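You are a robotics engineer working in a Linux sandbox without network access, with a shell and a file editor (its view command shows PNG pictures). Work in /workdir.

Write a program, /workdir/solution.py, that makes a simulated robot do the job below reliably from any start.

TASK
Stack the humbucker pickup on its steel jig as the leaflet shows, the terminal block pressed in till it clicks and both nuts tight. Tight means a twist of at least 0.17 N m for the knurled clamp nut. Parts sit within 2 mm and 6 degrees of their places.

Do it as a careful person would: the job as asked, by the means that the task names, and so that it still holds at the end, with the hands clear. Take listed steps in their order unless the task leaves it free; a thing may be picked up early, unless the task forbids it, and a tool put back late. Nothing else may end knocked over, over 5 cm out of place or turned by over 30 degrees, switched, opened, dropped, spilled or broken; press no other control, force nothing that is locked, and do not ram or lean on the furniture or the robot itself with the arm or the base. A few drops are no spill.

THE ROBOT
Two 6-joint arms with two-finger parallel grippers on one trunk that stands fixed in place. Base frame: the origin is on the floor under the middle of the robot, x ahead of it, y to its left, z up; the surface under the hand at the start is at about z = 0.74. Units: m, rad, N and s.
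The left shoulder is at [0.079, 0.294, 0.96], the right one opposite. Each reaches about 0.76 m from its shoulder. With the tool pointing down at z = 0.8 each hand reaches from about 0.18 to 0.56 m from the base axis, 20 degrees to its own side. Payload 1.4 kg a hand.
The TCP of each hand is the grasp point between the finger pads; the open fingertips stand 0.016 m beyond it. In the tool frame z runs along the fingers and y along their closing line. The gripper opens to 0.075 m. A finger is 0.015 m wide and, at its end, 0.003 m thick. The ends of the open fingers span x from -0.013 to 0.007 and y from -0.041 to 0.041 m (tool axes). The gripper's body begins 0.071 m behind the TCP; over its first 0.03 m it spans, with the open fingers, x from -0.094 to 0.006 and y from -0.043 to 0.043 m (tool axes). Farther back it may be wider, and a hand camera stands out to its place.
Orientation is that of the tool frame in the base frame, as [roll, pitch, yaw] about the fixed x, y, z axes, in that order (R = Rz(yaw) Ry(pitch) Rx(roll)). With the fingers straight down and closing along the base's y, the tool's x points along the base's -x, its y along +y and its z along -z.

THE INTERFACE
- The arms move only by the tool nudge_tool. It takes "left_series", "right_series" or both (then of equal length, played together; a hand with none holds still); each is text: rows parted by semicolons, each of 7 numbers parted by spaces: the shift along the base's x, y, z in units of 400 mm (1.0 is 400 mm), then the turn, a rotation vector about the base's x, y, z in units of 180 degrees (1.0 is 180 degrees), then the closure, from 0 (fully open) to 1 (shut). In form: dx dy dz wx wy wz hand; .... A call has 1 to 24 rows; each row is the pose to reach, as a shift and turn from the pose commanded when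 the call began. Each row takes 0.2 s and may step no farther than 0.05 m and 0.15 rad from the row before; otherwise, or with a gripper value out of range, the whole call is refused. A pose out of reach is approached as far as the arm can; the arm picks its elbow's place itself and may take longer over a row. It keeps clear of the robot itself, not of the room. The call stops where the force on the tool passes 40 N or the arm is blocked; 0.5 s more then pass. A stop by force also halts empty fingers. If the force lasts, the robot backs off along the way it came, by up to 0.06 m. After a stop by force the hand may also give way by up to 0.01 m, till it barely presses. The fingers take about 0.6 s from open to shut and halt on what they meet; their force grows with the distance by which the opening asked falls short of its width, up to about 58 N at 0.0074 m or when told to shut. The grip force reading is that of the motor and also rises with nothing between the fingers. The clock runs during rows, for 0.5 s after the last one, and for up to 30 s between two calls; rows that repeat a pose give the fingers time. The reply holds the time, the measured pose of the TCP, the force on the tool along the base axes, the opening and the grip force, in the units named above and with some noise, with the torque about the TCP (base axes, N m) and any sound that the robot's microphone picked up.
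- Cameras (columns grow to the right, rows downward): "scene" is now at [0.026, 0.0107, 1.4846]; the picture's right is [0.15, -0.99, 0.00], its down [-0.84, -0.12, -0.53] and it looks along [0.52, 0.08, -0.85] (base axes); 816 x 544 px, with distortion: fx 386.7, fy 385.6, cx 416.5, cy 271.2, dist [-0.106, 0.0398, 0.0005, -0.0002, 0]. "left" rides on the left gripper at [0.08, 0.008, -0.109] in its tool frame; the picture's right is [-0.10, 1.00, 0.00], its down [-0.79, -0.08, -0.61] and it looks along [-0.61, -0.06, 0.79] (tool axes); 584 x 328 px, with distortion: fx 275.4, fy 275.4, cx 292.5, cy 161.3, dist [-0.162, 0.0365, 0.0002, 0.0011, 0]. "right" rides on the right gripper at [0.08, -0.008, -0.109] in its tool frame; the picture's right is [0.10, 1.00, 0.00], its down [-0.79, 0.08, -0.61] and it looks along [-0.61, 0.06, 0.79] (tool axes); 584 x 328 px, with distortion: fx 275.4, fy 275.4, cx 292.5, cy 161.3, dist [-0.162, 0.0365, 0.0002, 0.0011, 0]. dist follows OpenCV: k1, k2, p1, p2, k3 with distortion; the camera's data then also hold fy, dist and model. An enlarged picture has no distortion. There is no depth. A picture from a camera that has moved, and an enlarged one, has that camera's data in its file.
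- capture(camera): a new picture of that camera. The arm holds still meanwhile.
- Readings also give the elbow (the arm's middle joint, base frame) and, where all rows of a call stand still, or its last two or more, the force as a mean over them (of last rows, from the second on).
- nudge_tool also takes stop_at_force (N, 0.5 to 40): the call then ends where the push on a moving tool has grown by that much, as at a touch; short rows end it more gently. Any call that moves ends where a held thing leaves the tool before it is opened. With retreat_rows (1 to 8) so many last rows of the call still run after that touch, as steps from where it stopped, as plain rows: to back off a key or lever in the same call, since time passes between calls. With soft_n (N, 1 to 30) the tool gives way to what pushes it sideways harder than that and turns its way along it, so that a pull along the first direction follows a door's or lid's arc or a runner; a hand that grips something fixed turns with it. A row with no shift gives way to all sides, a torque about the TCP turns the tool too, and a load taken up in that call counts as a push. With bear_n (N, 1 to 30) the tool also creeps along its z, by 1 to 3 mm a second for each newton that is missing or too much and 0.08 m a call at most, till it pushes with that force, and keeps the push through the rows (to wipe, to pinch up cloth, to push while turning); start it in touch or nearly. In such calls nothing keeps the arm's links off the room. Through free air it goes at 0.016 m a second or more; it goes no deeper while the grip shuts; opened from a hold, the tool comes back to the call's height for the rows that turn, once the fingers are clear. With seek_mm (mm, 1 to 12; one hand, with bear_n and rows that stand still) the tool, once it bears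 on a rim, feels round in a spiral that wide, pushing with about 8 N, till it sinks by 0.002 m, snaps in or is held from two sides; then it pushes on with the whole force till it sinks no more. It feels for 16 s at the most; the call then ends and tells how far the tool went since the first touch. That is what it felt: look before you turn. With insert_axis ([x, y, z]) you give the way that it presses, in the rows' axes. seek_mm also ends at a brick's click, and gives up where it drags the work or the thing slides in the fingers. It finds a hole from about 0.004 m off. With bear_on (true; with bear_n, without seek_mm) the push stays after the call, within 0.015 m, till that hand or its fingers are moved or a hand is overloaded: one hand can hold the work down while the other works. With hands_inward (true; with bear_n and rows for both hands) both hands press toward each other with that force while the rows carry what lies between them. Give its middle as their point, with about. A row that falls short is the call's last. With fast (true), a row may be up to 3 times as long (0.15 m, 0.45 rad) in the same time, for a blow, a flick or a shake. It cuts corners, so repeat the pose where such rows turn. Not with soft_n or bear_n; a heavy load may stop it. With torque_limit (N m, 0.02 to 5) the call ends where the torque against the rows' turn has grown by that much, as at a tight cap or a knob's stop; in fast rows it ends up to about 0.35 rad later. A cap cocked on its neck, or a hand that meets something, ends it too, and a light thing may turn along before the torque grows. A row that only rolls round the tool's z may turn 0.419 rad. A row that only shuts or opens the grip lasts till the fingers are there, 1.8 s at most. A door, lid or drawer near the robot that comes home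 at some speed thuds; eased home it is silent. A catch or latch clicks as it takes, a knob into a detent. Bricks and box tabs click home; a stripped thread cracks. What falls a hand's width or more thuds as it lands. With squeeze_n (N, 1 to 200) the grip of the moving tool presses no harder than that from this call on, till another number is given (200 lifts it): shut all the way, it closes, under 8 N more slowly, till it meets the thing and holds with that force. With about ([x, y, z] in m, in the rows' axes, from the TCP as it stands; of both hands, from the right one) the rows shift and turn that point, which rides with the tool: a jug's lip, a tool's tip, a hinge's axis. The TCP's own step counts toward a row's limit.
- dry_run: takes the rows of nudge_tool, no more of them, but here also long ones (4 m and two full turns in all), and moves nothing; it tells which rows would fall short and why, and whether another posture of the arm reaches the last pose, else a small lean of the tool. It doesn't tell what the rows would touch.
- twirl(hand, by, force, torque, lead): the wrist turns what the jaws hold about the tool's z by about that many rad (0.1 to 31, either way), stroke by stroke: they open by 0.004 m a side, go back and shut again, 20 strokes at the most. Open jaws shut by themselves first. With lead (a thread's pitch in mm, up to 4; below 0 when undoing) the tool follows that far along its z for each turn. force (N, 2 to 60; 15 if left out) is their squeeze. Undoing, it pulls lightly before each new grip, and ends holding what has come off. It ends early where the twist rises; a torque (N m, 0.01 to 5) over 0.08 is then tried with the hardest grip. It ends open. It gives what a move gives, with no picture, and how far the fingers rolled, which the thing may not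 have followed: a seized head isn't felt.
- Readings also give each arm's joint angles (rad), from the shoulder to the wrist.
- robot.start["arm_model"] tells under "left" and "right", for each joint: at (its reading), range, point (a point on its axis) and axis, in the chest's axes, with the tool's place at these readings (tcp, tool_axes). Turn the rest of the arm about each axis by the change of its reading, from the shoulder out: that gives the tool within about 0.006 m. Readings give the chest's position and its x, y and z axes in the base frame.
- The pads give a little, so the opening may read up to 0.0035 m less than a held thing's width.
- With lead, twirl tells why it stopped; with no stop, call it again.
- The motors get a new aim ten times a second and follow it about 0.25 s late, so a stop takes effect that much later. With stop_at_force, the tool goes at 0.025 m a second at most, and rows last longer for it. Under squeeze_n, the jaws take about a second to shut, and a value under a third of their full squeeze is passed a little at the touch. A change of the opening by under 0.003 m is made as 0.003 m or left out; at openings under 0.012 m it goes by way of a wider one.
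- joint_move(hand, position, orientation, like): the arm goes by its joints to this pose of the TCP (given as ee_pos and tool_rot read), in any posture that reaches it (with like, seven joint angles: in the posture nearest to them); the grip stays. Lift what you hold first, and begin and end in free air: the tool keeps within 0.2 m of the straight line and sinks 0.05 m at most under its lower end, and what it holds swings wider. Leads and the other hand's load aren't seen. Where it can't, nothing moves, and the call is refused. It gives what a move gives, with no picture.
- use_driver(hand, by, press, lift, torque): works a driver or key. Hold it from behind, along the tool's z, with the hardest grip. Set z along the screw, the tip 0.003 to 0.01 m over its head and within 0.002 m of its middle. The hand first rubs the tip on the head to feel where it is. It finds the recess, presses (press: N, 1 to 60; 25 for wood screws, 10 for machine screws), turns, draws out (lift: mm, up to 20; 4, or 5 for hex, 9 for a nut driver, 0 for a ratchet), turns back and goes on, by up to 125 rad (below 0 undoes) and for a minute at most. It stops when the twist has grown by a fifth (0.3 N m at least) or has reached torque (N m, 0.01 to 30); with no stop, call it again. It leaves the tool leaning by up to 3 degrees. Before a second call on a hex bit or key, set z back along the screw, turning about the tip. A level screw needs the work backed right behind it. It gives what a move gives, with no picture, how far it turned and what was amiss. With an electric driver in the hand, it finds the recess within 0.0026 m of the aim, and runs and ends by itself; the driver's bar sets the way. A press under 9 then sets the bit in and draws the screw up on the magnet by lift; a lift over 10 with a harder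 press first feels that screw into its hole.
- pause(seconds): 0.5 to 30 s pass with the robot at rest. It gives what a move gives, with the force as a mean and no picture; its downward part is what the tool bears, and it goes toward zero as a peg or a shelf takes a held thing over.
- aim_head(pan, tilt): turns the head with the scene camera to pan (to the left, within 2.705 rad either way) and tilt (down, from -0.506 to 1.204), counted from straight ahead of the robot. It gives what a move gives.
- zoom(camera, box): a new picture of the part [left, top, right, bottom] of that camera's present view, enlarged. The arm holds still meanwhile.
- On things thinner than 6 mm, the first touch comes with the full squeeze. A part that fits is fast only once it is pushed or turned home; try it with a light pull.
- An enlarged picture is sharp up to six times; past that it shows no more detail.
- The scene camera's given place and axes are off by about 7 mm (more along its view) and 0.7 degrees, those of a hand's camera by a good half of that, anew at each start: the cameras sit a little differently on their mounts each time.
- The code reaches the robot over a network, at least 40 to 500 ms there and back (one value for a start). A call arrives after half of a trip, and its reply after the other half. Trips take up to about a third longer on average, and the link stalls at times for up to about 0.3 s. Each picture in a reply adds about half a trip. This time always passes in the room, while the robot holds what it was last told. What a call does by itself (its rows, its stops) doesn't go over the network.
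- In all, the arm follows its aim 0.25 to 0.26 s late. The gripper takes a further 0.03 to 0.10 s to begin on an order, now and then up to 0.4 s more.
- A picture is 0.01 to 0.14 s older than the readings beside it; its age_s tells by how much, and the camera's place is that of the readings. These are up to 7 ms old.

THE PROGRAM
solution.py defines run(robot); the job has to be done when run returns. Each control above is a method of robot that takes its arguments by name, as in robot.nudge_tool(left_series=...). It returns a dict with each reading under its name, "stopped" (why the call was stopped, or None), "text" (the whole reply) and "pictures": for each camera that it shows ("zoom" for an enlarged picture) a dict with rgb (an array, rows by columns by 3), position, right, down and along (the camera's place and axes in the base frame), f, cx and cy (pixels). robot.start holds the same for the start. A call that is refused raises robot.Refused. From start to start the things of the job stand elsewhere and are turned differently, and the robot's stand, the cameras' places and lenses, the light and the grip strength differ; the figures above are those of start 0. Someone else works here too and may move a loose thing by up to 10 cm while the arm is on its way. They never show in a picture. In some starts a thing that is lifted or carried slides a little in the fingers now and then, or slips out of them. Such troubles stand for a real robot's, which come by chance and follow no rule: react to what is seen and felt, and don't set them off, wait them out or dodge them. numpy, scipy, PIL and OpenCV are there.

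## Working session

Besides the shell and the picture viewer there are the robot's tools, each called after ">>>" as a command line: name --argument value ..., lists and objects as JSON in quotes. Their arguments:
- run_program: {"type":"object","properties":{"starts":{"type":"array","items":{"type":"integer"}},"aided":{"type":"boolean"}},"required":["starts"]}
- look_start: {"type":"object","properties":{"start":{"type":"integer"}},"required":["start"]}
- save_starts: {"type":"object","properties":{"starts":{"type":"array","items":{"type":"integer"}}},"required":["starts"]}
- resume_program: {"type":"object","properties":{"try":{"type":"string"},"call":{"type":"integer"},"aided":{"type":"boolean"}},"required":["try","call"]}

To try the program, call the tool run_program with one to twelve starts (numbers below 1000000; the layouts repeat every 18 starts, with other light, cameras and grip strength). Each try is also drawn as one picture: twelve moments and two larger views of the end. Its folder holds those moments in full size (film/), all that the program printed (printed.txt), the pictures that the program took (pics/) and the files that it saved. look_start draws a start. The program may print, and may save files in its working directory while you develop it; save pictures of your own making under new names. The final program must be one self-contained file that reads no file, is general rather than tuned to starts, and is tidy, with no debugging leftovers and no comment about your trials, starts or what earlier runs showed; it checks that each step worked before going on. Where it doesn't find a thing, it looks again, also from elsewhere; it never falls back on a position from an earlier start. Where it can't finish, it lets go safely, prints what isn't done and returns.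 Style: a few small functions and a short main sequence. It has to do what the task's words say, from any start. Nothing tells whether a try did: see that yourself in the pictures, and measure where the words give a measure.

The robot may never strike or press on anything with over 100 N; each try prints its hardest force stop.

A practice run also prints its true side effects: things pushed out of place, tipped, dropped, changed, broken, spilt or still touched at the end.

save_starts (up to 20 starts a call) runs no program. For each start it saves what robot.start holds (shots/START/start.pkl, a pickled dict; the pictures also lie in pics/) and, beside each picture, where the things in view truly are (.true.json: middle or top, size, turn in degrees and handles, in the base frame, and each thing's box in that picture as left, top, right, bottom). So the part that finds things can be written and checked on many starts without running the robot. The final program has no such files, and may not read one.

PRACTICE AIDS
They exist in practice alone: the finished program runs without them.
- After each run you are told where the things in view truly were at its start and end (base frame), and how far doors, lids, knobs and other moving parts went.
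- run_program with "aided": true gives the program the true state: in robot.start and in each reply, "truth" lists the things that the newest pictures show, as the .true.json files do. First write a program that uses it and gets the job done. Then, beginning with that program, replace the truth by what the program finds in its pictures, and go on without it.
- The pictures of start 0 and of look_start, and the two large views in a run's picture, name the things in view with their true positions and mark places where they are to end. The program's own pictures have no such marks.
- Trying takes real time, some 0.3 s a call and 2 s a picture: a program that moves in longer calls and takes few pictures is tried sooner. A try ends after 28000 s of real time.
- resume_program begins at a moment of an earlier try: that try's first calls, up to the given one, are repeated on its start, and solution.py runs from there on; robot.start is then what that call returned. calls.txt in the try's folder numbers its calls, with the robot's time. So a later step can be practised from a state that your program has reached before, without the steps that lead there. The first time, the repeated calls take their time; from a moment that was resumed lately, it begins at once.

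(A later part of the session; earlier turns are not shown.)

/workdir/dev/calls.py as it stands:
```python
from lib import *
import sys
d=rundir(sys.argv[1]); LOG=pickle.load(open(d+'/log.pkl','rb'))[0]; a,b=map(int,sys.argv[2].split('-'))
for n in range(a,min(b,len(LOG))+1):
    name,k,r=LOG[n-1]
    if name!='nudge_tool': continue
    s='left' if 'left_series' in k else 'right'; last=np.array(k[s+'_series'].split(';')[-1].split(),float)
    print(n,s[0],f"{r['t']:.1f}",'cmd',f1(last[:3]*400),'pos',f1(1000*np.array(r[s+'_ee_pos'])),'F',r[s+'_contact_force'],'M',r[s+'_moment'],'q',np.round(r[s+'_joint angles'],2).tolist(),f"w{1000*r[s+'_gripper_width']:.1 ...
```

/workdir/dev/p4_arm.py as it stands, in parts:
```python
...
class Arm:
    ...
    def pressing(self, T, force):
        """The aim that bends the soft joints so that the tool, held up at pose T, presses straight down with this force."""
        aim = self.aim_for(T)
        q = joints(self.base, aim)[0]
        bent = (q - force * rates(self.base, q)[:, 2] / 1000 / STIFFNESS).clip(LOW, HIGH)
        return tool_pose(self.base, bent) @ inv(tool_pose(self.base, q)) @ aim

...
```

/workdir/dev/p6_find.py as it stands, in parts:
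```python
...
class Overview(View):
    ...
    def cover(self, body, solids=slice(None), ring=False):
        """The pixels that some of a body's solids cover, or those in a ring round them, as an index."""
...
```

>>> run_program --starts '[0,2,5,9]'

```text
start 0: the program ran to its end; ended at 351 s after 163 calls; force stops 0; side effects: bp jig is still touched; picture: runs/021_start0/film.png
truly, at the start (base frame, m): potting jig middle [0.475, 0.05, 0.776], turned -90.0 degrees; pickup base plate middle [0.426, 0.27, 0.768], turned -90.0 degrees; pickup coil middle [0.604, 0.295, 0.759], turned -3.0 degrees; pole piece middle [0.495, 0.189, 0.762], turned 76.0 degrees; pole piece middle [0.405, 0.042, 0.762], turned -178.0 degrees; pole piece middle [0.497, -0.184, 0.762], turned -171.0 degrees; pole piece middle [0.514, -0.275, 0.751], turned 46.0 degrees; pickup coil middle [0.525, 0.29, 0.759], turned -93.0 degrees; pole piece middle [0.405, -0.011, 0.762], turned 153.0 degrees; pole piece middle [0.407, -0.068, 0.762], turned -48.0 degrees; pole piece middle [0.383, -0.16, 0.745], turned 91.0 degrees; pole piece middle [0.501, -0.075, 0.762], turned 122.0 degrees; pickup cover middle [0.555, -0.16, 0.761], turned -93.0 degrees; clamp sleeve middle [0.64, 0.158, 0.761], turned -34.0 degrees; clamp sleeve middle [0.59, 0.086, 0.761], turned -22.0 degrees; knurled clamp nut middle [0.552, 0.207, 0.757], turned 102.0 degrees
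truly, at the end (base frame, m): potting jig middle [0.46, 0.032, 0.776], turned -80.0 degrees; pickup base plate middle [0.45, 0.031, 0.773], turned -80.0 degrees; pickup coil middle [0.444, 0.019, 0.776], turned -65.0 degrees; pole piece middle [0.495, 0.188, 0.762], turned 76.0 degrees; pole piece middle [0.403, 0.041, 0.762], turned 179.0 degrees; pole piece middle [0.497, -0.185, 0.762], turned -170.0 degrees; pole piece middle [0.514, -0.276, 0.751], turned 47.0 degrees; pickup coil middle [0.525, 0.289, 0.759], turned -93.0 degrees; pole piece middle [0.405, -0.012, 0.762], turned 153.0 degrees; pole piece middle [0.407, -0.069, 0.762], turned -48.0 degrees; pole piece middle [0.383, -0.16, 0.745], turned 91.0 degrees; pole piece middle [0.501, -0.076, 0.762], turned 122.0 degrees; pickup cover middle [0.555, -0.161, 0.761], turned -93.0 degrees; clamp sleeve middle [0.64, 0.157, 0.761], turned -34.0 degrees; clamp sleeve middle [0.59, 0.085, 0.761], turned -22.0 degrees; knurled clamp nut middle [0.552, 0.206, 0.757], turned 102.0 degrees
13 looking for the jig t18
13 survey pl0.72 co0.94 cob0.68 coc0.47 bl0.66 nu0.91 nu0.91 sl0.84 sl0.57 pob0.79 pob0.76 pob0.74 pos0.68 pob0.58 pos0.51 pos0.50 pos0.44 t18
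20 bearings left 0.83 [1.8 2.2 0.7][-0.2 -1.9 0.6] t49
29 bearings right 0.79 [5.9 -2.0 -1.3][-4.0 0.3 3.5] t73
29 1 plate  at [428.5 272.1 766.3] left cost 2 tilt 5 skew 0 rest False t73
51  placed 0.85 tint 0.55 off [-0.0 0.0 -0.7][0.0 -0.1 -0.0]
51 2 block  at [633.0 249.4 756.0] left cost 19 tilt 35 skew 0 rest [307.1 102.8 745.0] t132
69 2 block  at [306.1 107.7 745.0] left cost 9 tilt -35 skew 0 rest False t173
95   ! None ['heard: snap']
100  placed 0.70 tint 0.62 off [-0.0 -0.0 -0.4][-0.3 0.4 -0.4]
100 3 coil cream at [606.7 298.3 759.0] left cost 3 tilt 10 skew 0 rest False t247
108   ! None ["left hand out of reach, approached as far as the arm can: row 4 (row 4: the arm can't take that pose from this posture; short by 0.008 m and 0.0 rad)"]
130   ! None ["left hand out of reach, approached as far as the arm can: row 9 (row 9: the arm can't take that pose from this posture; short by 0.007 m and 0.017 rad)"]
131   ! None ["left hand out of reach, approached as far as the arm can: row 2 (row 2: the arm can't take that pose from this posture; short by 0.007 m and 0.017 rad)"]
132   ! None ["left hand out of reach, approached as far as the arm can: row 1 (row 1: the arm can't take that pose from this posture; short by 0.004 m and 0.0 rad)"]
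135   ! None ["left hand out of reach, approached as far as the arm can: row 2 (row 2: the arm can't take that pose from this posture; short by 0.004 m and 0.017 rad)"]
137  placed 0.25 tint 0.45 off [0.0 -0.0 7.6][-0.2 -0.1 0.0]
137 TROUBLE it is not to be seen in its place t330
140   ! None ["left hand out of reach, approached as far as the arm can: row 1 (row 1: the arm can't take that pose from this posture; short by 0.005 m and 0.017 rad)"]
149 looking for the jig t341
149 TROUBLE the jig is not to be seen t341
156 looking for the jig t341
156 TROUBLE the jig is not to be seen t341
163 looking for the jig t341
163 TROUBLE the jig is not to be seen t341

start 2: the program ran to its end; ended at 1034 s after 460 calls; force stops 1, the hardest at 67 N; side effects: none; picture: runs/021_start2/film.png
truly, at the start (base frame, m): potting jig middle [0.435, 0.023, 0.775], turned 179.0 degrees; pickup base plate middle [0.426, 0.27, 0.768], turned -90.0 degrees; pickup coil middle [0.618, 0.302, 0.759], turned 112.0 degrees; pole piece middle [0.424, 0.145, 0.762], turned 72.0 degrees; pole piece middle [0.465, 0.108, 0.762], turned -110.0 degrees; pole piece middle [0.473, -0.252, 0.762], turned 134.0 degrees; pole piece middle [0.51, -0.258, 0.762], turned 114.0 degrees; pickup coil middle [0.513, 0.327, 0.759], turned -57.0 degrees; pole piece middle [0.387, -0.12, 0.751], turned 81.0 degrees; pole piece middle [0.628, -0.187, 0.762], turned -100.0 degrees; pole piece middle [0.494, -0.11, 0.762], turned 64.0 degrees; pole piece middle [0.405, -0.276, 0.751], turned 77.0 degrees; pickup cover middle [0.555, -0.16, 0.761], turned -93.0 degrees; clamp sleeve middle [0.607, 0.048, 0.761], turned -125.0 degrees; clamp sleeve middle [0.633, -0.149, 0.761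], turned 128.0 degrees; knurled clamp nut middle [0.632, 0.125, 0.757], turned 102.0 degrees
truly, at the end (base frame, m): potting jig middle [0.434, 0.023, 0.775], turned 179.0 degrees; pickup base plate middle [0.433, 0.013, 0.772], turned -1.0 degrees; pole piece middle [0.405, 0.009, 0.778], turned 53.0 degrees; pole piece middle [0.424, 0.009, 0.778], turned -156.0 degrees; pole piece middle [0.442, 0.009, 0.778], turned 89.0 degrees; pole piece middle [0.461, 0.008, 0.779], turned 141.0 degrees; pickup coil middle [0.433, 0.035, 0.775], turned -1.0 degrees; pole piece middle [0.443, 0.035, 0.778], turned 53.0 degrees; pole piece middle [0.424, 0.035, 0.778], turned -83.0 degrees; pole piece middle [0.405, 0.036, 0.778], turned -5.0 degrees; pickup cover middle [0.434, 0.022, 0.776], turned 179.0 degrees; clamp sleeve middle [0.36, 0.168, 0.746], turned 93.0 degrees; clamp sleeve middle [0.284, -0.019, 0.746], turned 119.0 degrees; knurled clamp nut middle [0.632, 0.125, 0.757], turned 102.0 degrees; knurled clamp nut middle [0.548, 0.129, 0.757], turned 42.0 degrees; terminal block middle [0.433, -0.019, 0.777], turned 178.0 degrees
d 0.91 tint 1.00 off [0.2 0.2 -1.5][1.1 -0.9 -0.0]
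270 10 pole steel at [491.4 -103.7 762.5] right cost 2 tilt 5 skew 0 rest False t627
289  placed 0.96 tint 1.00 off [0.0 -0.1 0.1][-0.6 -0.2 -0.0]
289 11 pole steel at [386.2 -113.6 751.5] right cost 3 tilt 5 skew 0 rest False t672
313  placed 0.90 tint 1.00 off [0.1 -0.0 -0.7][-0.0 -0.4 -0.0]
313 12 pole steel at [626.6 -179.1 762.5] right cost 4 tilt 25 skew 0 rest False t722
336  placed 0.96 tint 1.00 off [0.0 0.1 1.0][0.7 -0.2 -0.0]
336 13 cover  at [553.9 -152.6 760.8] right cost 5 tilt 5 skew 0 rest False t773
362  placed 0.95 tint 0.52 off [0.0 0.0 -0.5][-0.1 -0.3 -0.2]
362 14 sleeve  at [632.0 -140.9 761.0] right cost 4 tilt 30 skew 0 rest False t832
390  placed 0.25 tint 0.09 off [0.0 0.0 2.5][0.1 -0.2 0.0]
390 TROUBLE it is not to be seen in its place t893
401 survey nu0.91 nu0.90 sl0.84 sl0.45 t908
401 14 sleeve  at [604.5 56.2 761.0] left cost 4 tilt 30 skew 0 rest False t908
412   ! None ['left hand out of reach, approached as far as the arm can: row 4 (row 4: the arm is stretched; short by 0.007 m and 0.0 rad)']
417 TROUBLE it doesn't sit in the grip as it should t950
433 survey nu0.91 nu0.90 sl0.49 sl0.46 t980
433 14 sleeve  at [356.4 174.7 747.0] left cost 12 tilt 50 skew 0 rest False t980
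446 TROUBLE it is not in the grip as it should be t1018
448   ! None ["left hand out of reach, approached as far as the arm can: row 6 (row 6: the arm would meet the robot's body; short by 0.005 m and 0.0 rad)"]
449   ! None ["left hand out of reach, approached as far as the arm can: row 1 (row 1: the arm would meet the robot's body; short by 0.007 m and 0.0 rad)"]
450   ! None ["left hand out of reach, approached as far as the arm can: row 1 (row 1: the arm would meet the robot's body; short by 0.024 m and 0.07 rad)"]
451   ! None ["left hand out of reach, approached as far as the arm can: row 1 (row 1: the arm would meet the robot's body; short by 0.006 m and 0.035 rad)"]
458 survey nu0.91 nu0.91 sl0.45 sl0.44 t1023
458 14 sleeve  at [236.8 248.8 747.0] left cost 9 tilt -35 skew 0 rest False t1023
459   ! stopped in row 6 (left hand): the force on the tool passed its limit at 67 N (the readings are from after the stop); the commanded pose is now the measured one ['stops so far: 1, the hardest at 67 N', 'stopped in row 6 (left hand): the force on the tool passed its limit at 67 N (the readings are from after the stop); the commanded pose is now the measured one']
460 TROUBLE it is not where it was t1034

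start 5: the program ran to its end; ended at 1132 s after 453 calls; force stops 0; side effects: none; picture: runs/021_start5/film.png
truly, at the start (base frame, m): potting jig middle [0.475, 0.15, 0.776], turned -90.0 degrees; pickup base plate middle [0.426, 0.37, 0.768], turned -90.0 degrees; pickup coil middle [0.657, 0.418, 0.757], turned -166.0 degrees; pole piece middle [0.492, -0.148, 0.762], turned 107.0 degrees; pole piece middle [0.45, 0.032, 0.762], turned -93.0 degrees; pole piece middle [0.558, -0.182, 0.745], turned 180.0 degrees; pole piece middle [0.39, 0.078, 0.751], turned -126.0 degrees; pickup coil middle [0.525, 0.39, 0.759], turned -93.0 degrees; pole piece middle [0.632, -0.113, 0.762], turned 43.0 degrees; pole piece middle [0.39, -0.051, 0.751], turned -18.0 degrees; pole piece middle [0.557, -0.143, 0.762], turned 110.0 degrees; pole piece middle [0.533, -0.14, 0.762], turned -175.0 degrees; pickup cover middle [0.569, -0.049, 0.761], turned -172.0 degrees; clamp sleeve middle [0.63, 0.06, 0.761], turned -21.0 degrees; clamp sleeve middle [0.574, 0.292, 0.761], turned -63.0 degrees; knurled clamp nut middle [0.535, 0.28, 0.757], turned -21.0 degrees
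truly, at the end (base frame, m): potting jig middle [0.475, 0.15, 0.776], turned -90.0 degrees; pickup base plate middle [0.465, 0.15, 0.773], turned -90.0 degrees; pickup coil middle [0.462, 0.15, 0.776], turned 89.0 degrees; pole piece middle [0.433, 0.12, 0.77], turned 87.0 degrees; pole piece middle [0.462, 0.159, 0.779], turned -170.0 degrees; pole piece middle [0.461, 0.121, 0.779], turned -49.0 degrees; pole piece middle [0.463, 0.179, 0.779], turned 178.0 degrees; pickup coil middle [0.488, 0.15, 0.776], turned 89.0 degrees; pole piece middle [0.489, 0.179, 0.779], turned -87.0 degrees; pole piece middle [0.488, 0.16, 0.779], turned 161.0 degrees; pickup cover middle [0.475, 0.15, 0.778], turned 90.0 degrees; clamp sleeve middle [0.63, 0.06, 0.761], turned -21.0 degrees; clamp sleeve middle [0.574, 0.292, 0.761], turned -63.0 degrees; knurled clamp nut middle [0.535, 0.28, 0.757], turned -21.0 degrees; knurled clamp nut middle [0.565, 0.12, 0.757], turned 174.0 degrees; terminal block middle [0.434, 0.15, 0.779], turned 91.0 degrees
.93 off [0.1 -0.0 -0.3][-0.1 -0.8 0.4]
126 4 coil black at [541.0 390.9 759.0] left cost 2 tilt 5 skew 0 rest False t307
147  placed 0.93 tint 0.89 off [0.0 -0.0 -0.5][-0.2 -0.5 0.5]
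147 5 pole brass at [400.7 79.5 752.5] left cost 2 tilt 5 skew 0 rest False t361
179  placed 0.91 tint 0.96 off [0.1 -0.1 -1.3][-0.9 -0.3 -0.0]
179 6 pole brass at [461.5 33.3 762.5] left cost 2 tilt 5 skew 0 rest False t441
196  placed 0.88 tint 0.96 off [-0.1 -0.2 -0.3][-0.9 0.8 0.0]
196 7 pole brass at [503.0 -146.6 763.2] right cost 5 tilt 29 skew 0 rest False t480
222  placed 0.40 tint 1.00 off [0.2 -0.1 1.4][-0.7 -1.5 -0.0]
222 8 pole brass at [565.2 -180.4 744.7] right cost 10 tilt -35 skew 0 rest False t545
265  placed 0.65 tint 0.92 off [0.1 0.1 -0.1][0.3 -0.3 -0.0]
265 9 pole steel at [399.7 -47.1 753.5] left cost 4 tilt 10 skew 0 rest False t655
292  placed 0.89 tint 1.00 off [0.0 -0.3 -0.6][-1.8 -0.1 0.0]
292 10 pole steel at [542.9 -139.9 762.5] left cost 6 tilt 40 skew 0 rest False t724
322  placed 0.59 tint 1.00 off [0.1 0.0 -0.6][0.0 -0.5 -0.0]
322 11 pole steel at [565.8 -142.8 762.5] right cost 6 tilt 35 skew 0 rest False t797
334   ! None ['right hand out of reach, approached as far as the arm can: row 18 (row 18: the arm is stretched; short by 0.006 m and 0.0 rad)']
336 TROUBLE the jig is not where it was t837
352 survey co0.87 nu0.90 nu0.87 sl0.73 sl0.61 pos0.62 pos0.58 t868
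352 11 pole steel at [356.1 -14.3 751.5] left cost 3 tilt -0 skew 0 rest False t868
371  placed 0.85 tint 0.98 off [0.4 -0.1 -0.4][-0.7 -1.9 -0.0]
371 12 pole steel at [642.8 -114.7 762.5] right cost 6 tilt 35 skew 0 rest False t927
383   ! None ["right hand out of reach, approached as far as the arm can: row 21 (row 21: the arm can't take that pose from this posture; short by 0.008 m and 0.0 rad)"]
386   ! None ["right hand out of reach, approached as far as the arm can: row 2 (row 2: the arm can't take that pose from this posture; short by 0.004 m and 0.0 rad)"]
387 TROUBLE it doesn't sit in the grip as it should t972
403 survey co0.86 nu0.92 nu0.88 sl0.73 sl0.63 pos0.64 t1003
403 12 pole steel at [354.1 -13.7 751.5] left cost 3 tilt -0 skew 0 rest False t1003
422  placed 0.87 tint 1.00 off [0.2 -0.2 0.7][-0.8 -1.2 0.0]
422 13 cover  at [580.6 -51.1 760.9] left cost 8 tilt 35 skew 0 rest False t1062
442  placed 0.91 tint 0.23 off [0.0 -0.0 0.1][-0.0 -0.1 0.1]
442 TROUBLE it is not to be seen in its place t1114
453 looking for the jig t1130
453 TROUBLE the jig is not to be seen t1130

start 9: the program ran to its end; ended at 513 s after 197 calls; force stops 0; side effects: bp plate is still touched; bp terminal is still touched; picture: runs/021_start9/film.png
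truly, at the start (base frame, m): potting jig middle [0.475, 0.05, 0.776], turned -90.0 degrees; pickup base plate middle [0.426, 0.27, 0.768], turned -90.0 degrees; pickup coil middle [0.633, 0.349, 0.759], turned -10.0 degrees; pole piece middle [0.625, -0.188, 0.762], turned -143.0 degrees; pole piece middle [0.401, 0.028, 0.762], turned 12.0 degrees; pole piece middle [0.435, -0.282, 0.745], turned -178.0 degrees; pole piece middle [0.383, -0.136, 0.745], turned 89.0 degrees; pickup coil middle [0.513, 0.3, 0.759], turned -95.0 degrees; pole piece middle [0.491, 0.164, 0.762], turned -73.0 degrees; pole piece middle [0.498, -0.201, 0.762], turned 97.0 degrees; pole piece middle [0.533, -0.257, 0.762], turned 103.0 degrees; pole piece middle [0.409, -0.061, 0.762], turned -120.0 degrees; pickup cover middle [0.555, -0.16, 0.761], turned -93.0 degrees; clamp sleeve middle [0.593, 0.263, 0.761], turned -9.0 degrees; clamp sleeve middle [0.616, 0.211, 0.761], turned 122.0 degrees; knurled clamp nut middle [0.533, 0.189, 0.757], turned 29.0 degrees
truly, at the end (base frame, m): potting jig middle [0.475, 0.05, 0.776], turned -90.0 degrees; pickup base plate middle [0.465, 0.051, 0.773], turned -90.0 degrees; pickup coil middle [0.633, 0.349, 0.759], turned -10.0 degrees; pole piece middle [0.625, -0.188, 0.762], turned -143.0 degrees; pole piece middle [0.401, 0.028, 0.762], turned 12.0 degrees; pole piece middle [0.435, -0.282, 0.745], turned -178.0 degrees; pole piece middle [0.383, -0.136, 0.745], turned 89.0 degrees; pickup coil middle [0.513, 0.3, 0.759], turned -95.0 degrees; pole piece middle [0.491, 0.164, 0.762], turned -73.0 degrees; pole piece middle [0.498, -0.201, 0.762], turned 97.0 degrees; pole piece middle [0.533, -0.257, 0.762], turned 103.0 degrees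; pole piece middle [0.409, -0.061, 0.762], turned -120.0 degrees; pickup cover middle [0.555, -0.16, 0.761], turned -93.0 degrees; clamp sleeve middle [0.593, 0.263, 0.761], turned -9.0 degrees; clamp sleeve middle [0.616, 0.211, 0.761], turned 122.0 degrees; knurled clamp nut middle [0.533, 0.189, 0.757], turned 29.0 degrees
13 looking for the jig t16
13 survey pl0.72 co0.95 cob0.74 coc0.46 bl0.72 nu0.90 nu0.81 sl0.86 sl0.74 pob0.81 pos0.69 pos0.68 pob0.67 pos0.59 pob0.58 pos0.56 pob0.44 t16
20 bearings left 0.82 [4.7 9.7 0.7][1.2 0.9 -1.5] t49
29 bearings right 0.80 [4.2 -5.8 -0.6][-1.3 3.5 -2.6] t71
29 1 plate  at [429.1 276.0 766.1] left cost 2 tilt 5 skew 0 rest False t71
58  placed 0.81 tint 0.61 off [-0.1 0.0 -0.8][-0.1 0.7 0.2]
58 2 block  at [623.9 -97.2 756.0] right cost 24 tilt 35 skew 20 rest [308.0 104.3 745.0] t140
77 2 block  at [305.0 105.4 745.0] left cost 9 tilt -35 skew 0 rest False t194
100 TROUBLE it doesn't click t254
116 survey co0.95 cob0.74 coc0.47 bl0.68 nu0.91 nu0.86 sl0.84 sl0.70 pob0.81 pos0.70 pos0.66 pob0.64 pos0.61 pos0.53 pob0.50 pob0.49 t284
116 2 block  at [307.2 109.4 745.0] left cost 9 tilt -35 skew 0 rest False t284
142 TROUBLE it doesn't click t366
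158 survey co0.95 cob0.75 coc0.47 bl0.67 nu0.91 nu0.86 sl0.85 sl0.74 pob0.83 pos0.69 pos0.68 pob0.65 pos0.61 pos0.55 pob0.50 pob0.50 t396
158 2 block  at [307.7 109.7 745.0] left cost 9 tilt -35 skew 0 rest False t396
165 TROUBLE it is not where it was t432
176 survey co0.95 cob0.75 coc0.46 bl0.71 nu0.91 nu0.86 sl0.83 sl0.73 pob0.80 pos0.68 pos0.67 pos0.62 pob0.60 pos0.54 pob0.50 pob0.49 t444
176 2 block  at [290.6 177.5 745.0] left cost 9 tilt -35 skew 0 rest False t444
197 TROUBLE it doesn't click t513
```

```bash
cd /workdir/dev; export OMP_NUM_THREADS=1 OPENBLAS_NUM_THREADS=1
sed -n '/^100 3 coil/,/^137 TROUB/p' ../runs/021_start0/said.txt | cut -c1-140; python calls.py 021_start0 106-135 | cut -c1-190; python show.py 021_start0 104-118 137
```

```text
100 3 coil cream at [606.7 298.3 759.0] left cost 3 tilt 10 skew 0 rest False
103  pick 0.86 0.86 tint 0.95  part [-0.0 -0.0 0.0][-0.0 -0.0 -0.0] err [1.4 3.3 1.6][0.0 -2.0 0.7] miss [1.6 -0.8 17.3][-0.2 -1.0 0.5]
105  pick 0.00 0.79 tint 0.95  part [0.3 -0.3 0.0][-0.0 -0.0 -0.0] err [1.4 3.3 1.6][0.0 -2.0 0.7] miss [-1.2 -1.6 -0.1][-0.1 -0.1 -0.2]
106  closed 23.5 of 24 force 58.0 moved [-1.4 -0.9 -0.2][-0.1 -0.1 -0.2]
108   ! None ["left hand out of reach, approached as far as the arm can: row 4 (row 4: the arm can't take that pose from this posture; short
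110   hold 0.82 [-0.1 -0.6 0.4][-0.1 -0.4 0.1] tries (0.0, 0, 1)
110  wide 0.83 0.82 stack [0.3 0.1 0.0][0.0 -0.0 -0.1] err [1.1 3.3 0.3][0.0 -1.8 0.6] miss [136.2 243.6 12.3][0.9 0.5 86.9]
113   close 0.72 [0.2 -0.3 -0.1] hold 0.86 [0.1 0.0 0.0][-0.2 0.2 0.2] err [2.1 3.5 0.5][-0.2 -1.5 0.6]
113  hover miss [74.5 115.2 1.6][-0.0 1.6 43.6]
115   close 0.60 [-0.0 -0.2 0.1] hold 0.81 [0.6 0.3 0.2][-0.3 0.4 0.8] err [2.4 3.3 1.3][-0.2 -1.3 0.5]
115  hover miss [38.5 56.1 6.3][-1.3 1.9 22.6]
117   close 0.51 [-0.1 -0.2 0.0] hold 0.88 [0.1 0.0 -0.0][0.2 -0.3 0.1] err [3.5 3.8 1.4][-0.1 -1.1 0.5]
117  hover miss [31.8 46.3 7.2][0.3 -1.2 11.9]
118  stir 3 miss [29.7 44.9 5.0][4.6 -4.0 6.8]
119  stir 4.5 miss [29.8 45.1 4.7][4.9 -3.6 7.0]
120   close 0.57 [0.0 -0.3 -0.0] hold 0.94 [0.0 -0.0 -0.0][0.0 -0.1 -0.1] err [4.4 5.4 -0.4][-0.1 -0.8 0.5]
120  touch miss [30.6 46.7 2.9][4.9 -3.4 7.0]
122   close 0.60 [0.1 -0.3 -0.3] hold 0.93 [0.0 -0.0 -0.0][0.0 -0.1 -0.0] err [4.4 6.7 -0.9][-0.3 -0.5 0.8]
122  hover miss [30.6 45.0 2.2][4.4 -3.3 7.0]
124   close 0.44 [-0.2 -0.1 -0.3] hold 0.91 [0.0 -0.1 -0.0][-0.0 -0.2 -0.1] err [4.8 7.4 -1.7][-0.0 -0.3 1.1]
124  hover miss [20.6 41.8 1.1][8.6 -1.1 4.3]
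126   close 0.22 [0.1 0.1 0.0] hold 0.85 [-0.0 0.2 0.1][-0.1 -0.0 -0.1] err [4.7 7.5 -2.1][-0.1 -0.5 1.1]
126  hover miss [1.6 30.7 -1.7][10.4 4.7 1.6]
127  stir 3 miss [1.2 -34.6 -5.6][-1.8 9.7 6.5]
128  lower to 0.0 miss [-1.4 -32.6 7.4][3.8 11.8 6.9]
129  lower to 0.0 miss [-0.5 -32.9 7.2][3.7 11.5 6.8]
130   ! None ["left hand out of reach, approached as far as the arm can: row 9 (row 9: the arm can't take that pose from this posture; short
130  lower to 0.0 miss [-1.2 -32.5 6.3][3.9 11.7 6.8]
131   ! None ["left hand out of reach, approached as far as the arm can: row 2 (row 2: the arm can't take that pose from this posture; short
131  lower to 0.0 miss [-2.5 -32.5 5.8][4.0 11.9 6.8]
132   ! None ["left hand out of reach, approached as far as the arm can: row 1 (row 1: the arm can't take that pose from this posture; short
132  lower to 0.0 miss [-0.0 -33.6 9.0][3.7 11.4 6.7]
135   ! None ["left hand out of reach, approached as far as the arm can: row 2 (row 2: the arm can't take that pose from this posture; short
137  placed 0.25 tint 0.45 off [0.0 -0.0 7.6][-0.2 -0.1 0.0]
137 TROUBLE it is not to be seen in its place
106 l 262.1 cmd [0.0 0.0 0.0] pos [572.1 295.3 775.1] F [1.2, -0.3, -0.6] M [0.01, 0.01, -0.01] q [0.01, 1.25, 0.0, 0.65, 1.1, 1.56, -0.06] w23.5 
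107 l 263.6 cmd [-0.0 -0.0 18.0] pos [570.4 296.3 787.6] F [0.4, -0.7, -0.8] M [-0.04, 0.03, 0.07] q [0.01, 1.26, 0.0, 0.59, 1.17, 1.56, -0.06] w23.5 
108 l 265.2 cmd [-109.5 -211.5 46.6] pos [570.1 296.6 839.3] F [1.8, -0.3, -0.4] M [0.0, -0.01, -0.01] q [0.01, 1.27, 0.0, 0.35, 1.38, 1.56, -0.06] w23.5 
109 l 268.4 cmd [0.0 0.0 -18.5] pos [567.4 295.7 818.8] F [5.6, 0.1, -0.7] M [0.04, 0.05, -0.01] q [0.01, 1.24, 0.0, 0.51, 1.27, 1.56, -0.05] w23.5 
111 l 274.5 cmd [-51.1 -106.9 -9.0] pos [516.1 193.4 805.9] F [4.6, -0.6, -1.1] M [0.02, 0.01, 0.01] q [0.24, 0.97, 0.0, 1.08, 1.0, 1.46, -0.56] w23.5 
112 l 277.4 cmd [-0.2 -0.4 -0.0] pos [515.4 189.2 807.8] F [-3.3, 0.7, -2.3] M [0.05, -0.04, 0.04] q [0.25, 0.97, 0.0, 1.08, 1.0, 1.46, -0.57] w23.5 
114 l 283.1 cmd [-26.8 -53.5 1.5] pos [488.9 136.9 810.6] F [-6.6, 2.8, -0.2] M [0.03, -0.04, 0.01] q [0.38, 0.89, 0.0, 1.2, 0.97, 1.41, -0.82] w23.5 
116 l 287.8 cmd [-13.7 -27.1 -0.9] pos [485.7 127.5 812.0] F [-1.9, 4.5, -1.2] M [0.04, -0.03, -0.04] q [0.42, 0.86, 0.0, 1.26, 0.92, 1.44, -0.97] w23.5 
118 l 292.5 cmd [-17.1 -17.0 -20.0] pos [485.3 124.5 812.0] F [2.1, 6.2, 5.6] M [0.0, 0.03, -0.05] q [0.46, 0.85, 0.0, 1.27, 0.92, 1.52, -1.03] w23.5 
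119 l 296.0 cmd [0.0 0.0 0.0] pos [485.5 124.6 811.9] F [2.9, 5.1, 6.1] M [0.05, 0.03, -0.03] q [0.46, 0.86, 0.0, 1.26, 0.93, 1.53, -1.02] w23.5 
121 l 300.3 cmd [3.6 -5.4 22.3] pos [485.7 124.0 813.3] F [3.1, 6.4, -1.6] M [0.15, -0.04, -0.02] q [0.46, 0.85, 0.0, 1.27, 0.92, 1.52, -1.03] w23.5 
123 l 304.8 cmd [-12.6 -21.9 0.5] pos [477.9 118.3 815.3] F [6.0, 8.4, 0.6] M [0.19, -0.03, -0.04] q [0.49, 0.91, 0.0, 1.17, 1.04, 1.56, -1.04] w23.5 
125 l 309.1 cmd [-9.0 -19.0 0.0] pos [463.3 106.1 813.6] F [3.2, 11.2, -1.3] M [0.18, -0.1, -0.11] q [0.52, 1.0, 0.0, 1.01, 1.22, 1.54, -1.05] w23.5 
127 l 314.0 cmd [18.4 -29.0 -16.0] pos [461.9 46.6 803.2] F [-1.3, 6.1, 2.7] M [-0.06, 0.02, 0.02] q [0.55, 1.13, 0.0, 0.79, 1.25, 1.31, -0.94] w23.5 
128 l 317.6 cmd [-3.2 -29.5 -6.8] pos [460.1 44.0 804.5] F [-1.8, 11.5, 4.8] M [-0.13, -0.04, 0.1] q [0.57, 1.37, 0.0, 0.31, 1.57, 1.37, -0.91] w23.5 
129 l 321.1 cmd [-0.4 0.6 -1.9] pos [460.9 43.7 804.3] F [1.2, 7.9, 5.9] M [-0.11, 0.08, 0.12] q [0.57, 1.35, 0.0, 0.36, 1.54, 1.37, -0.91] w23.5 
130 l 323.6 cmd [-0.0 0.0 -0.2] pos [460.3 44.0 803.5] F [1.0, 9.6, 3.6] M [-0.08, 0.04, 0.1] q [0.57, 1.37, 0.0, 0.33, 1.56, 1.37, -0.91] w23.5 
131 l 324.8 cmd [-0.0 0.1 -0.2] pos [459.2 44.0 803.1] F [0.4, 10.8, 5.3] M [-0.1, 0.02, 0.13] q [0.57, 1.38, 0.0, 0.31, 1.57, 1.37, -0.91] w23.5 
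132 l 325.7 cmd [0.0 0.0 0.0] pos [461.4 43.0 806.1] F [0.3, 10.1, 6.1] M [-0.22, -0.01, 0.16] q [0.57, 1.39, 0.0, 0.28, 1.58, 1.37, -0.91] w23.5 
133 l 327.6 cmd [2.6 -5.3 17.1] pos [462.3 41.9 808.1] F [-0.1, 10.6, 2.7] M [0.07, -0.09, 0.11] q [0.57, 1.38, 0.0, 0.28, 1.58, 1.37, -0.9] w23.5 
134 l 328.8 cmd [0.0 0.0 0.0] pos [453.6 -14.1 803.9] F [-0.3, 0.0, 0.2] M [0.09, 0.01, 0.06] q [0.63, 1.38, 0.0, 0.28, 1.47, 1.24, -0.9] w38.3 
135 l 329.9 cmd [-20.2 -44.3 25.9] pos [456.1 -16.4 803.8] F [0.3, -1.2, 0.0] M [0.06, -0.01, 0.03] q [0.63, 1.39, 0.0, 0.26, 1.47, 1.24, -0.9] w38.3 
6
```

View /tmp/a.png

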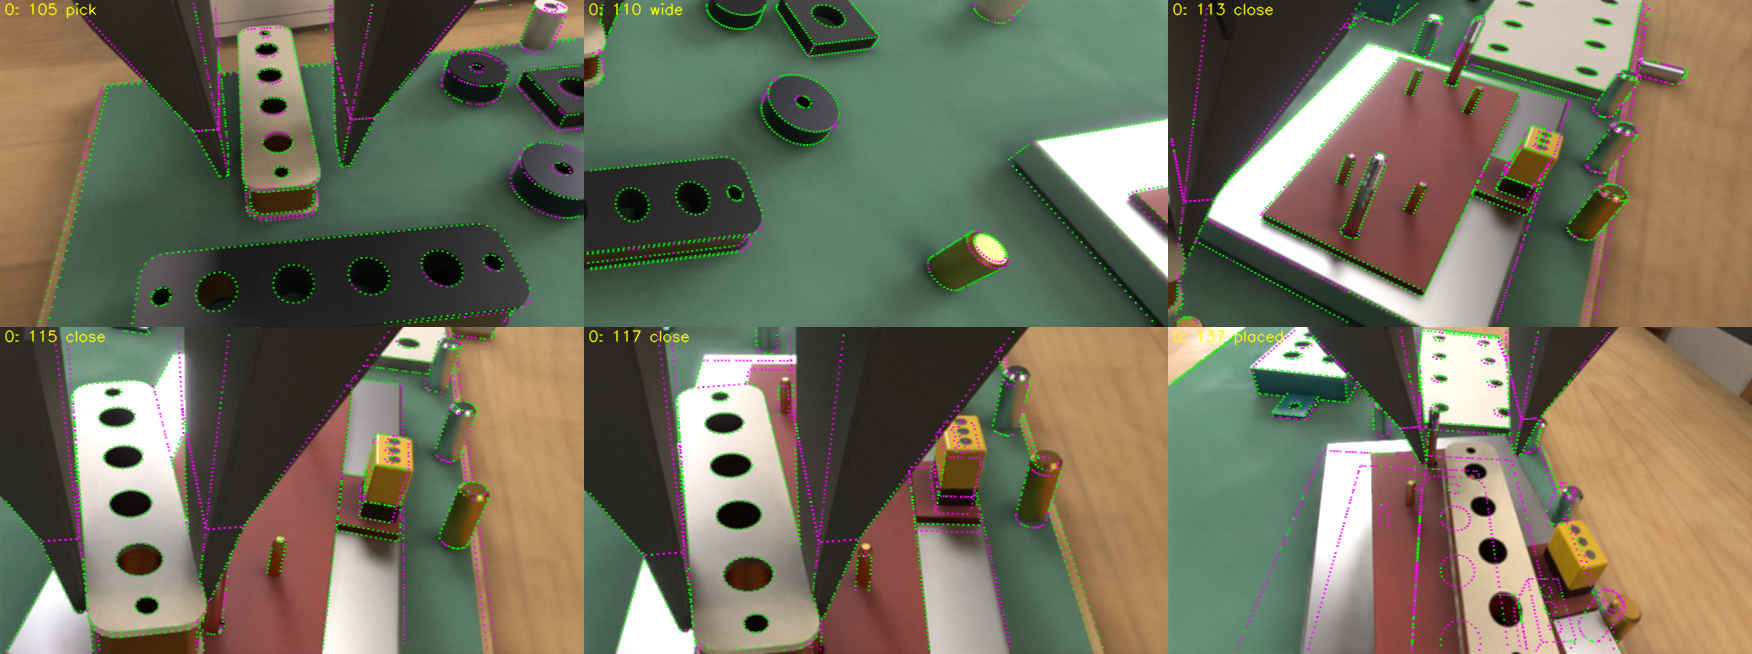

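```bash
cd /workdir/dev; export OMP_NUM_THREADS=1 OPENBLAS_NUM_THREADS=1; sed -n '/^77 2 block/,/^100 TROUB/p' ../runs/021_start9/said.txt | cut -c1-140; sed -n '/^116 2 block/,/^142 TROUB/p' ../runs/021_start9/said.txt | grep -v close | tail -12| cut -c1-140; for s in 0 2 5; do sed -n '/ 2 block .*rest False/,/ 3 coil/p' ../runs/021_start$s/said.txt | grep "stir\|press\|heard\|hover" | cut -c1-100; echo; done; python show.py 021_start9 84-100 130-142
```

```text
77 2 block  at [305.0 105.4 745.0] left cost 9 tilt -35 skew 0 rest False
83  pick 0.85 0.91 tint 0.88  part [-0.0 -0.0 0.0][-0.0 0.0 0.1] err [4.4 5.2 -1.1][1.6 0.8 -0.8] miss [3.9 19.4 16.8][1.1 0.8 -1.4]
85  touched -0.6
87  pick 0.00 0.95 tint 0.88  part [0.0 0.7 0.0][-0.0 -0.0 0.9] err [4.5 5.2 -1.7][1.6 0.8 -0.8] miss [1.3 -0.1 0.3][-0.6 0.2 -0.4]
88  closed 17.0 of 18 force 55.6 moved [1.2 -0.1 0.0][-0.3 0.1 -0.4]
92   hold 0.66 [0.1 0.1 -0.5][0.0 -0.2 -0.0] tries (0.0, 0, 1)
92  wide 0.65 0.87 stack [1.0 0.0 0.0][-0.0 -0.0 0.4] err [4.9 10.5 -4.2][2.8 1.3 -0.8] miss [-0.5 3.8 11.5][1.4 0.9 -1.2]
94   close 0.64 [-0.0 -0.0 -0.0] hold 0.67 [-0.0 -0.2 0.0][0.1 -0.0 -0.2] err [4.8 11.4 -4.8][2.8 1.3 -0.8]
94  hover miss [-0.8 0.7 3.5][0.4 0.3 -0.1]
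95  stir 3 miss [-2.2 0.9 -4.2][0.1 0.2 -0.5]
96  press 7 miss [-2.8 0.9 -0.8][0.2 0.5 -0.8] F [-0.3, -0.3, 5.1]
97  press 11 miss [-4.0 1.3 -2.9][0.1 0.8 -0.8] F [0.4, -1.3, 9.3]
98  press 15 miss [-5.9 0.8 -4.4][0.1 0.9 -1.0] F [2.0, -2.0, 10.7]
99  press 19 miss [-7.9 2.7 -7.4][0.7 1.6 -1.0] F [2.3, -1.4, 14.3]
100 TROUBLE it doesn't click
130  hover miss [-0.0 0.5 4.6][0.2 -0.1 -0.1]
131  stir 3 miss [-1.9 1.5 -1.5][0.3 0.1 0.1]
132  stir 4.5 miss [-1.6 -0.4 -2.0][-0.1 0.2 0.1]
133  touch miss [-1.5 1.1 -1.0][1.1 0.2 -0.1]
135  hover miss [-0.1 -0.4 2.9][-0.5 0.2 -0.2]
136  stir 3 miss [-2.0 1.2 -1.2][0.3 0.4 -0.1]
137  stir 4.5 miss [-1.3 1.0 -3.1][-0.2 0.6 0.0]
138  press 7 miss [-1.8 0.6 -0.9][-0.2 0.9 -0.1] F [2.4, -1.0, 3.9]
139  press 11 miss [-3.5 1.3 -3.0][-0.0 1.5 -0.2] F [0.8, -0.2, 7.3]
140  press 15 miss [-4.7 0.8 -4.7][0.0 1.8 -0.4] F [2.8, -1.3, 11.7]
141  press 19 miss [-6.8 2.9 -7.6][0.4 2.1 -0.5] F [1.8, -1.4, 13.7]
142 TROUBLE it doesn't click
84  hover miss [-0.7 -0.4 3.6][0.3 0.1 0.1]
85  stir 3 miss [-1.2 -0.0 -1.0][0.1 0.1 -0.3]
86  stir 4.5 miss [-0.5 -0.6 -2.4][-0.0 0.1 -0.1]
89  hover miss [1.2 0.1 5.5][-0.3 -0.3 -0.1]
90  stir 3 miss [-1.5 0.7 -0.8][0.3 0.2 -0.1]
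91  stir 4.5 miss [-0.8 0.9 -4.2][0.0 0.5 -0.0]
92  press 7 miss [-1.1 0.8 -0.4][-0.1 0.7 -0.1] F [0.3, -0.2, 5.6]
93  press 11 miss [-1.2 1.1 -1.5][0.1 0.9 -0.2] F [-1.6, 0.4, 9.8]
94  press 15 miss [-2.0 2.5 -3.1][0.6 1.1 -0.3] F [0.6, -0.4, 14.7]
95   ! None ['heard: snap']
95  press 19 miss [-4.8 3.5 -6.2][0.7 1.5 -0.4] F [1.1, -0.9, 16.6]

91  hover miss [0.3 -0.3 4.9][-0.2 0.3 0.1]
92  stir 3 miss [-2.2 -1.1 -1.5][-0.2 0.8 -0.2]
93  stir 4.5 miss [-1.9 -0.9 -1.6][-0.1 0.6 0.0]
96  hover miss [-1.3 1.3 3.9][0.1 -1.7 0.3]
98  hover miss [-0.2 -0.1 3.7][-0.1 1.2 0.0]
100  hover miss [-0.5 -0.7 5.9][-0.3 1.2 -0.1]
101  stir 3 miss [-2.8 -1.9 -1.6][-0.2 1.1 -0.4]
102  stir 4.5 miss [-2.7 -1.5 -1.5][-0.0 0.5 -0.1]
103  stir 6 miss [-2.1 -2.0 -1.6][-0.1 0.7 0.1]
106  hover miss [-0.5 -0.5 2.6][-0.1 0.1 0.2]
107  stir 3 miss [-1.5 -0.9 -4.3][-0.3 0.3 -0.0]
108  press 7 miss [-1.7 -0.5 -1.3][-0.4 0.4 -0.3] F [-0.6, -0.9, 7.1]
109  press 11 miss [-2.8 -0.5 -2.8][-0.7 0.6 -0.2] F [0.3, 0.2, 10.2]
110   ! None ['heard: snap']
110  press 15 miss [-3.2 -1.9 -4.8][-1.0 1.0 -0.2] F [0.8, 1.0, 12.7]

90  hover miss [-0.6 -1.4 3.6][0.3 -0.0 -0.5]
92  hover miss [-1.1 0.4 4.9][0.2 0.1 -0.3]
93  stir 3 miss [-1.0 1.9 -1.5][0.3 0.3 -0.2]
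94  stir 4.5 miss [-0.5 0.7 -3.7][0.0 0.6 0.2]
95  press 7 miss [-1.4 0.3 -1.1][0.2 1.0 0.1] F [2.5, -1.1, 5.7]
96  press 11 miss [-2.1 1.3 -3.1][0.4 1.4 -0.0] F [3.0, -0.2, 8.0]
97  press 15 miss [-4.3 1.7 -5.2][0.7 1.9 -0.1] F [0.9, -0.5, 11.9]
98   ! None ['heard: snap']
98  press 19 miss [-5.6 2.7 -8.0][0.9 2.5 -0.1] F [3.6, -2.5, 12.2]

6
```

View /tmp/a.png

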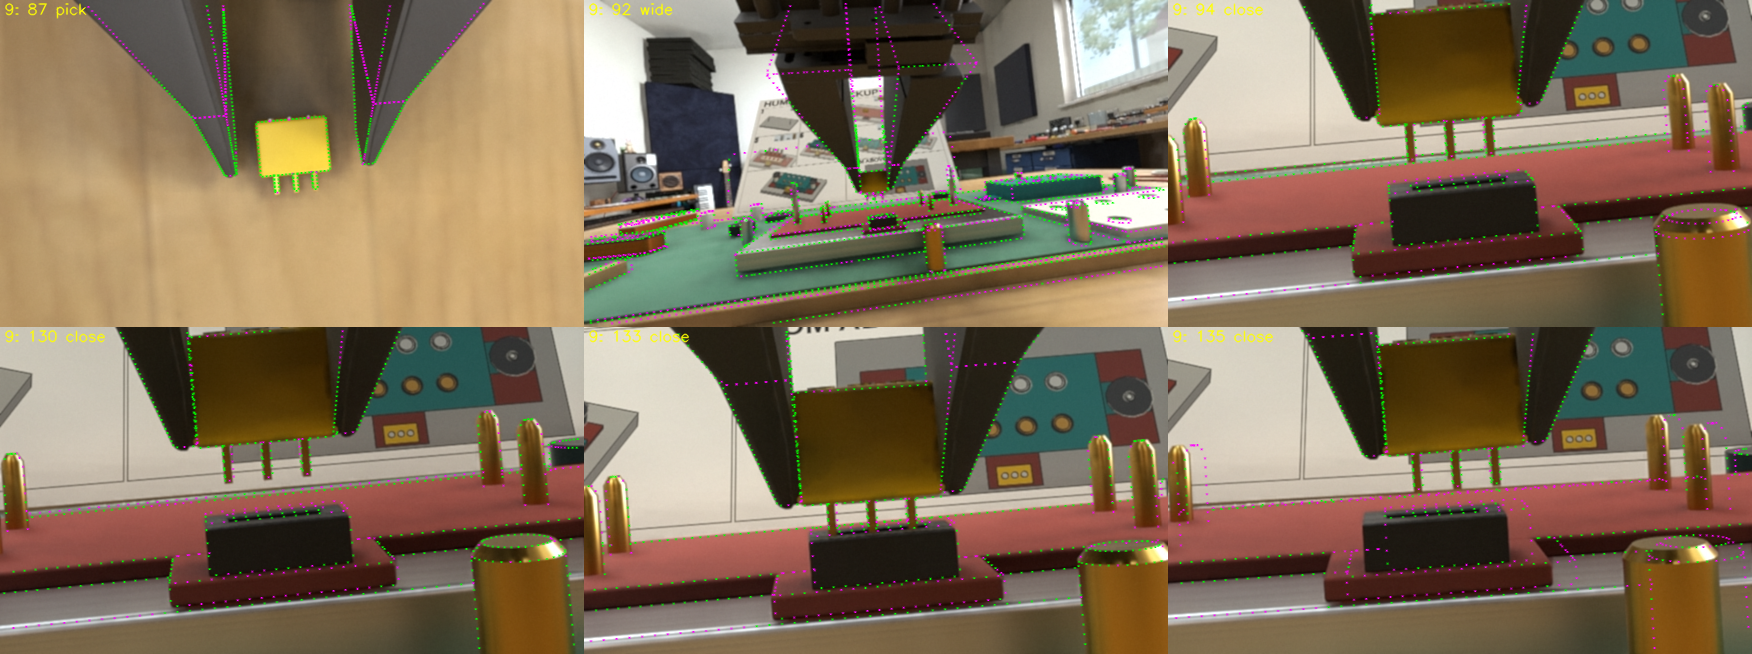

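```bash
cd /workdir/dev; export OMP_NUM_THREADS=1 OPENBLAS_NUM_THREADS=1; sed -n '/^362 14 sleeve/,$p' ../runs/021_start2/said.txt | grep -v "close \|checkp" | cut -c1-140; python show.py 021_start2 366-390 417 
```

```text
362 14 sleeve  at [632.0 -140.9 761.0] right cost 4 tilt 30 skew 0 rest False
365  pick 0.85 0.97 tint 1.00  part [0.0 0.0 -0.0][0.0 -0.0 0.5] err [-3.7 8.3 -4.5][-2.1 0.7 0.2] miss [-3.6 0.8 22.3][-0.1 -0.2 -3.9]
367  pick 0.00 0.49 tint 1.00  part [3.4 4.1 0.1][-0.0 0.0 -3.4] err [-3.7 8.3 -4.5][-2.1 0.7 0.2] miss [-2.4 -2.9 1.7][0.0 -0.2 3.5]
369  pick 0.00 1.00 tint 1.00  part [-3.4 -2.8 0.1][-0.0 -0.0 4.9] err [-3.7 8.3 -4.5][-2.1 0.7 0.2] miss [2.4 3.7 -1.8][0.1 0.2 -5.0]
371  pick 0.00 0.98 tint 1.00  part [-0.8 -1.9 0.0][-0.0 -0.0 -1.3] err [-3.7 8.3 -4.5][-2.1 0.7 0.2] miss [4.1 0.5 2.9][0.1 -0.3 1.3]
373  pick 0.00 0.97 tint 1.00  part [1.1 2.7 0.1][-0.0 -0.0 1.7] err [-3.7 8.3 -4.5][-2.1 0.7 0.2] miss [-2.6 -1.6 -0.9][0.0 0.3 -1.7]
374  closed 12.2 of 14 force 55.5 moved [-3.3 -1.7 -1.4][0.1 0.3 -1.8]
378   hold 0.81 [-0.0 -0.2 -0.1][-0.0 1.4 -0.0] tries (0.0, 0, 1)
378  wide 0.86 0.73 stack [-0.7 -0.1 -0.0][-0.0 -0.0 -0.1] err [-0.1 -0.7 -3.7][-3.2 -0.5 0.6] miss [-0.4 -1.6 13.8][-0.6 1.4 0.2]
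380  hover miss [0.5 0.2 5.1][-0.1 -0.0 -0.1]
381  stir 3 miss [-3.9 -3.6 -3.4][-0.7 0.8 0.2]
382  lower to 0.0 miss [-3.7 -3.6 26.5][0.1 -0.4 0.2]
383  lower to 0.0 miss [-3.4 -3.5 26.5][0.2 -0.6 0.1]
384  lower to 0.0 miss [-3.3 -3.3 26.4][0.2 -0.9 0.2]
385  lower to 0.0 miss [-2.6 -3.5 26.6][0.2 -0.5 0.4]
390  placed 0.25 tint 0.09 off [0.0 0.0 2.5][0.1 -0.2 0.0]
390 TROUBLE it is not to be seen in its place
401 survey nu0.91 nu0.90 sl0.84 sl0.45
401 14 sleeve  at [604.5 56.2 761.0] left cost 4 tilt 30 skew 0 rest False
405  pick 0.91 0.99 tint 1.00  part [-0.0 0.0 0.0][0.0 0.0 -0.3] err [-4.8 10.8 0.4][-2.1 -0.2 3.2] miss [-2.8 -0.4 21.4][-0.2 -0.3 -1.2]
407  pick 0.00 0.70 tint 1.00  part [3.1 -1.5 0.1][0.0 -0.0 -7.3] err [-4.8 10.8 0.4][-2.1 -0.2 3.2] miss [-0.5 1.0 -3.0][-0.1 -0.2 7.4]
409  pick 0.00 0.81 tint 1.00  part [-1.4 -0.5 0.1][-0.0 0.0 7.5] err [-4.8 10.8 0.4][-2.1 -0.2 3.2] miss [-0.3 1.5 1.0][0.2 0.0 -7.5]
410  closed 12.5 of 14 force 56.0 moved [1.1 1.5 3.6][0.2 -0.2 -7.4]
412   ! None ['left hand out of reach, approached as far as the arm can: row 4 (row 4: the arm is stretched; short by 0.007 m and 0.0 rad)']
414   hold 0.78 [-0.1 -0.2 -0.0][0.0 0.2 -0.0] tries (0.0, 0, 1)
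414  wide 0.91 1.00 stack [-0.2 -0.4 0.0][-0.0 -0.0 0.3] err [-6.1 11.5 0.6][-1.8 0.2 3.5] miss [235.0 25.1 15.0][-0.4 1.3 25.3]
417   hold 0.00 [0.0 0.0 0.0][-0.0 0.0 -0.0] tries (25.0, 5, 3)
417 TROUBLE it doesn't sit in the grip as it should
421  rest err [-6.5 8.2 0.6][-0.6 1.1 3.1] miss [41.9 3.6 9.7][1.4 -4.9 1.8]
433 survey nu0.91 nu0.90 sl0.49 sl0.46
433 14 sleeve  at [356.4 174.7 747.0] left cost 12 tilt 50 skew 0 rest False
437  pick 0.81 1.00 tint 0.88  part [-0.0 -0.0 -0.0][0.0 -0.0 0.0] err [-5.6 7.4 0.5][-2.7 -0.2 2.3] miss [6.7 0.3 23.8][-15.5 -0.0 0.5]
439  touched -1.6
441  pick 0.00 0.51 tint 0.26  part [0.6 -0.9 0.0][0.0 -0.0 -2.6] err [20.1 8.0 -1.1][-2.7 -0.2 2.3] miss [29.3 1.4 1.1][-7.4 -4.0 3.8]
443  pick 0.00 0.35 tint 0.13  part [0.1 0.9 -0.0][0.0 0.0 -2.3] err [20.1 8.0 -1.1][-2.7 -0.2 2.3] miss [3.3 -3.1 0.8][-4.0 -2.8 2.8]
445  pick 0.00 0.36 tint 0.12  part [1.4 1.9 0.1][0.0 0.0 -2.3] err [20.1 8.0 -1.1][-2.7 -0.2 2.3] miss [-0.2 -3.4 0.3][-1.3 -1.8 2.7]
446  closed 0.0 of 14 force 43.5 moved [0.2 1.3 0.1][-0.2 -1.6 3.3]
446 TROUBLE it is not in the grip as it should be
448   ! None ["left hand out of reach, approached as far as the arm can: row 6 (row 6: the arm would meet the robot's body; short by 0.005 m
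449   ! None ["left hand out of reach, approached as far as the arm can: row 1 (row 1: the arm would meet the robot's body; short by 0.007 m
450   ! None ["left hand out of reach, approached as far as the arm can: row 1 (row 1: the arm would meet the robot's body; short by 0.024 m
451   ! None ["left hand out of reach, approached as far as the arm can: row 1 (row 1: the arm would meet the robot's body; short by 0.006 m
458 survey nu0.91 nu0.91 sl0.45 sl0.44
458 14 sleeve  at [236.8 248.8 747.0] left cost 9 tilt -35 skew 0 rest False
459   ! stopped in row 6 (left hand): the force on the tool passed its limit at 67 N (the readings are from after the stop); the commanded p
460  pick 0.76 0.00 tint 0.00  part [0.0 0.0 0.0][-0.0 -0.0 -0.0] err [-5.9 7.7 -0.7][-2.6 0.1 2.7] miss [94.8 -117.8 0.8][-42.9 -83.0 25.7]
460 TROUBLE it is not where it was
8
```

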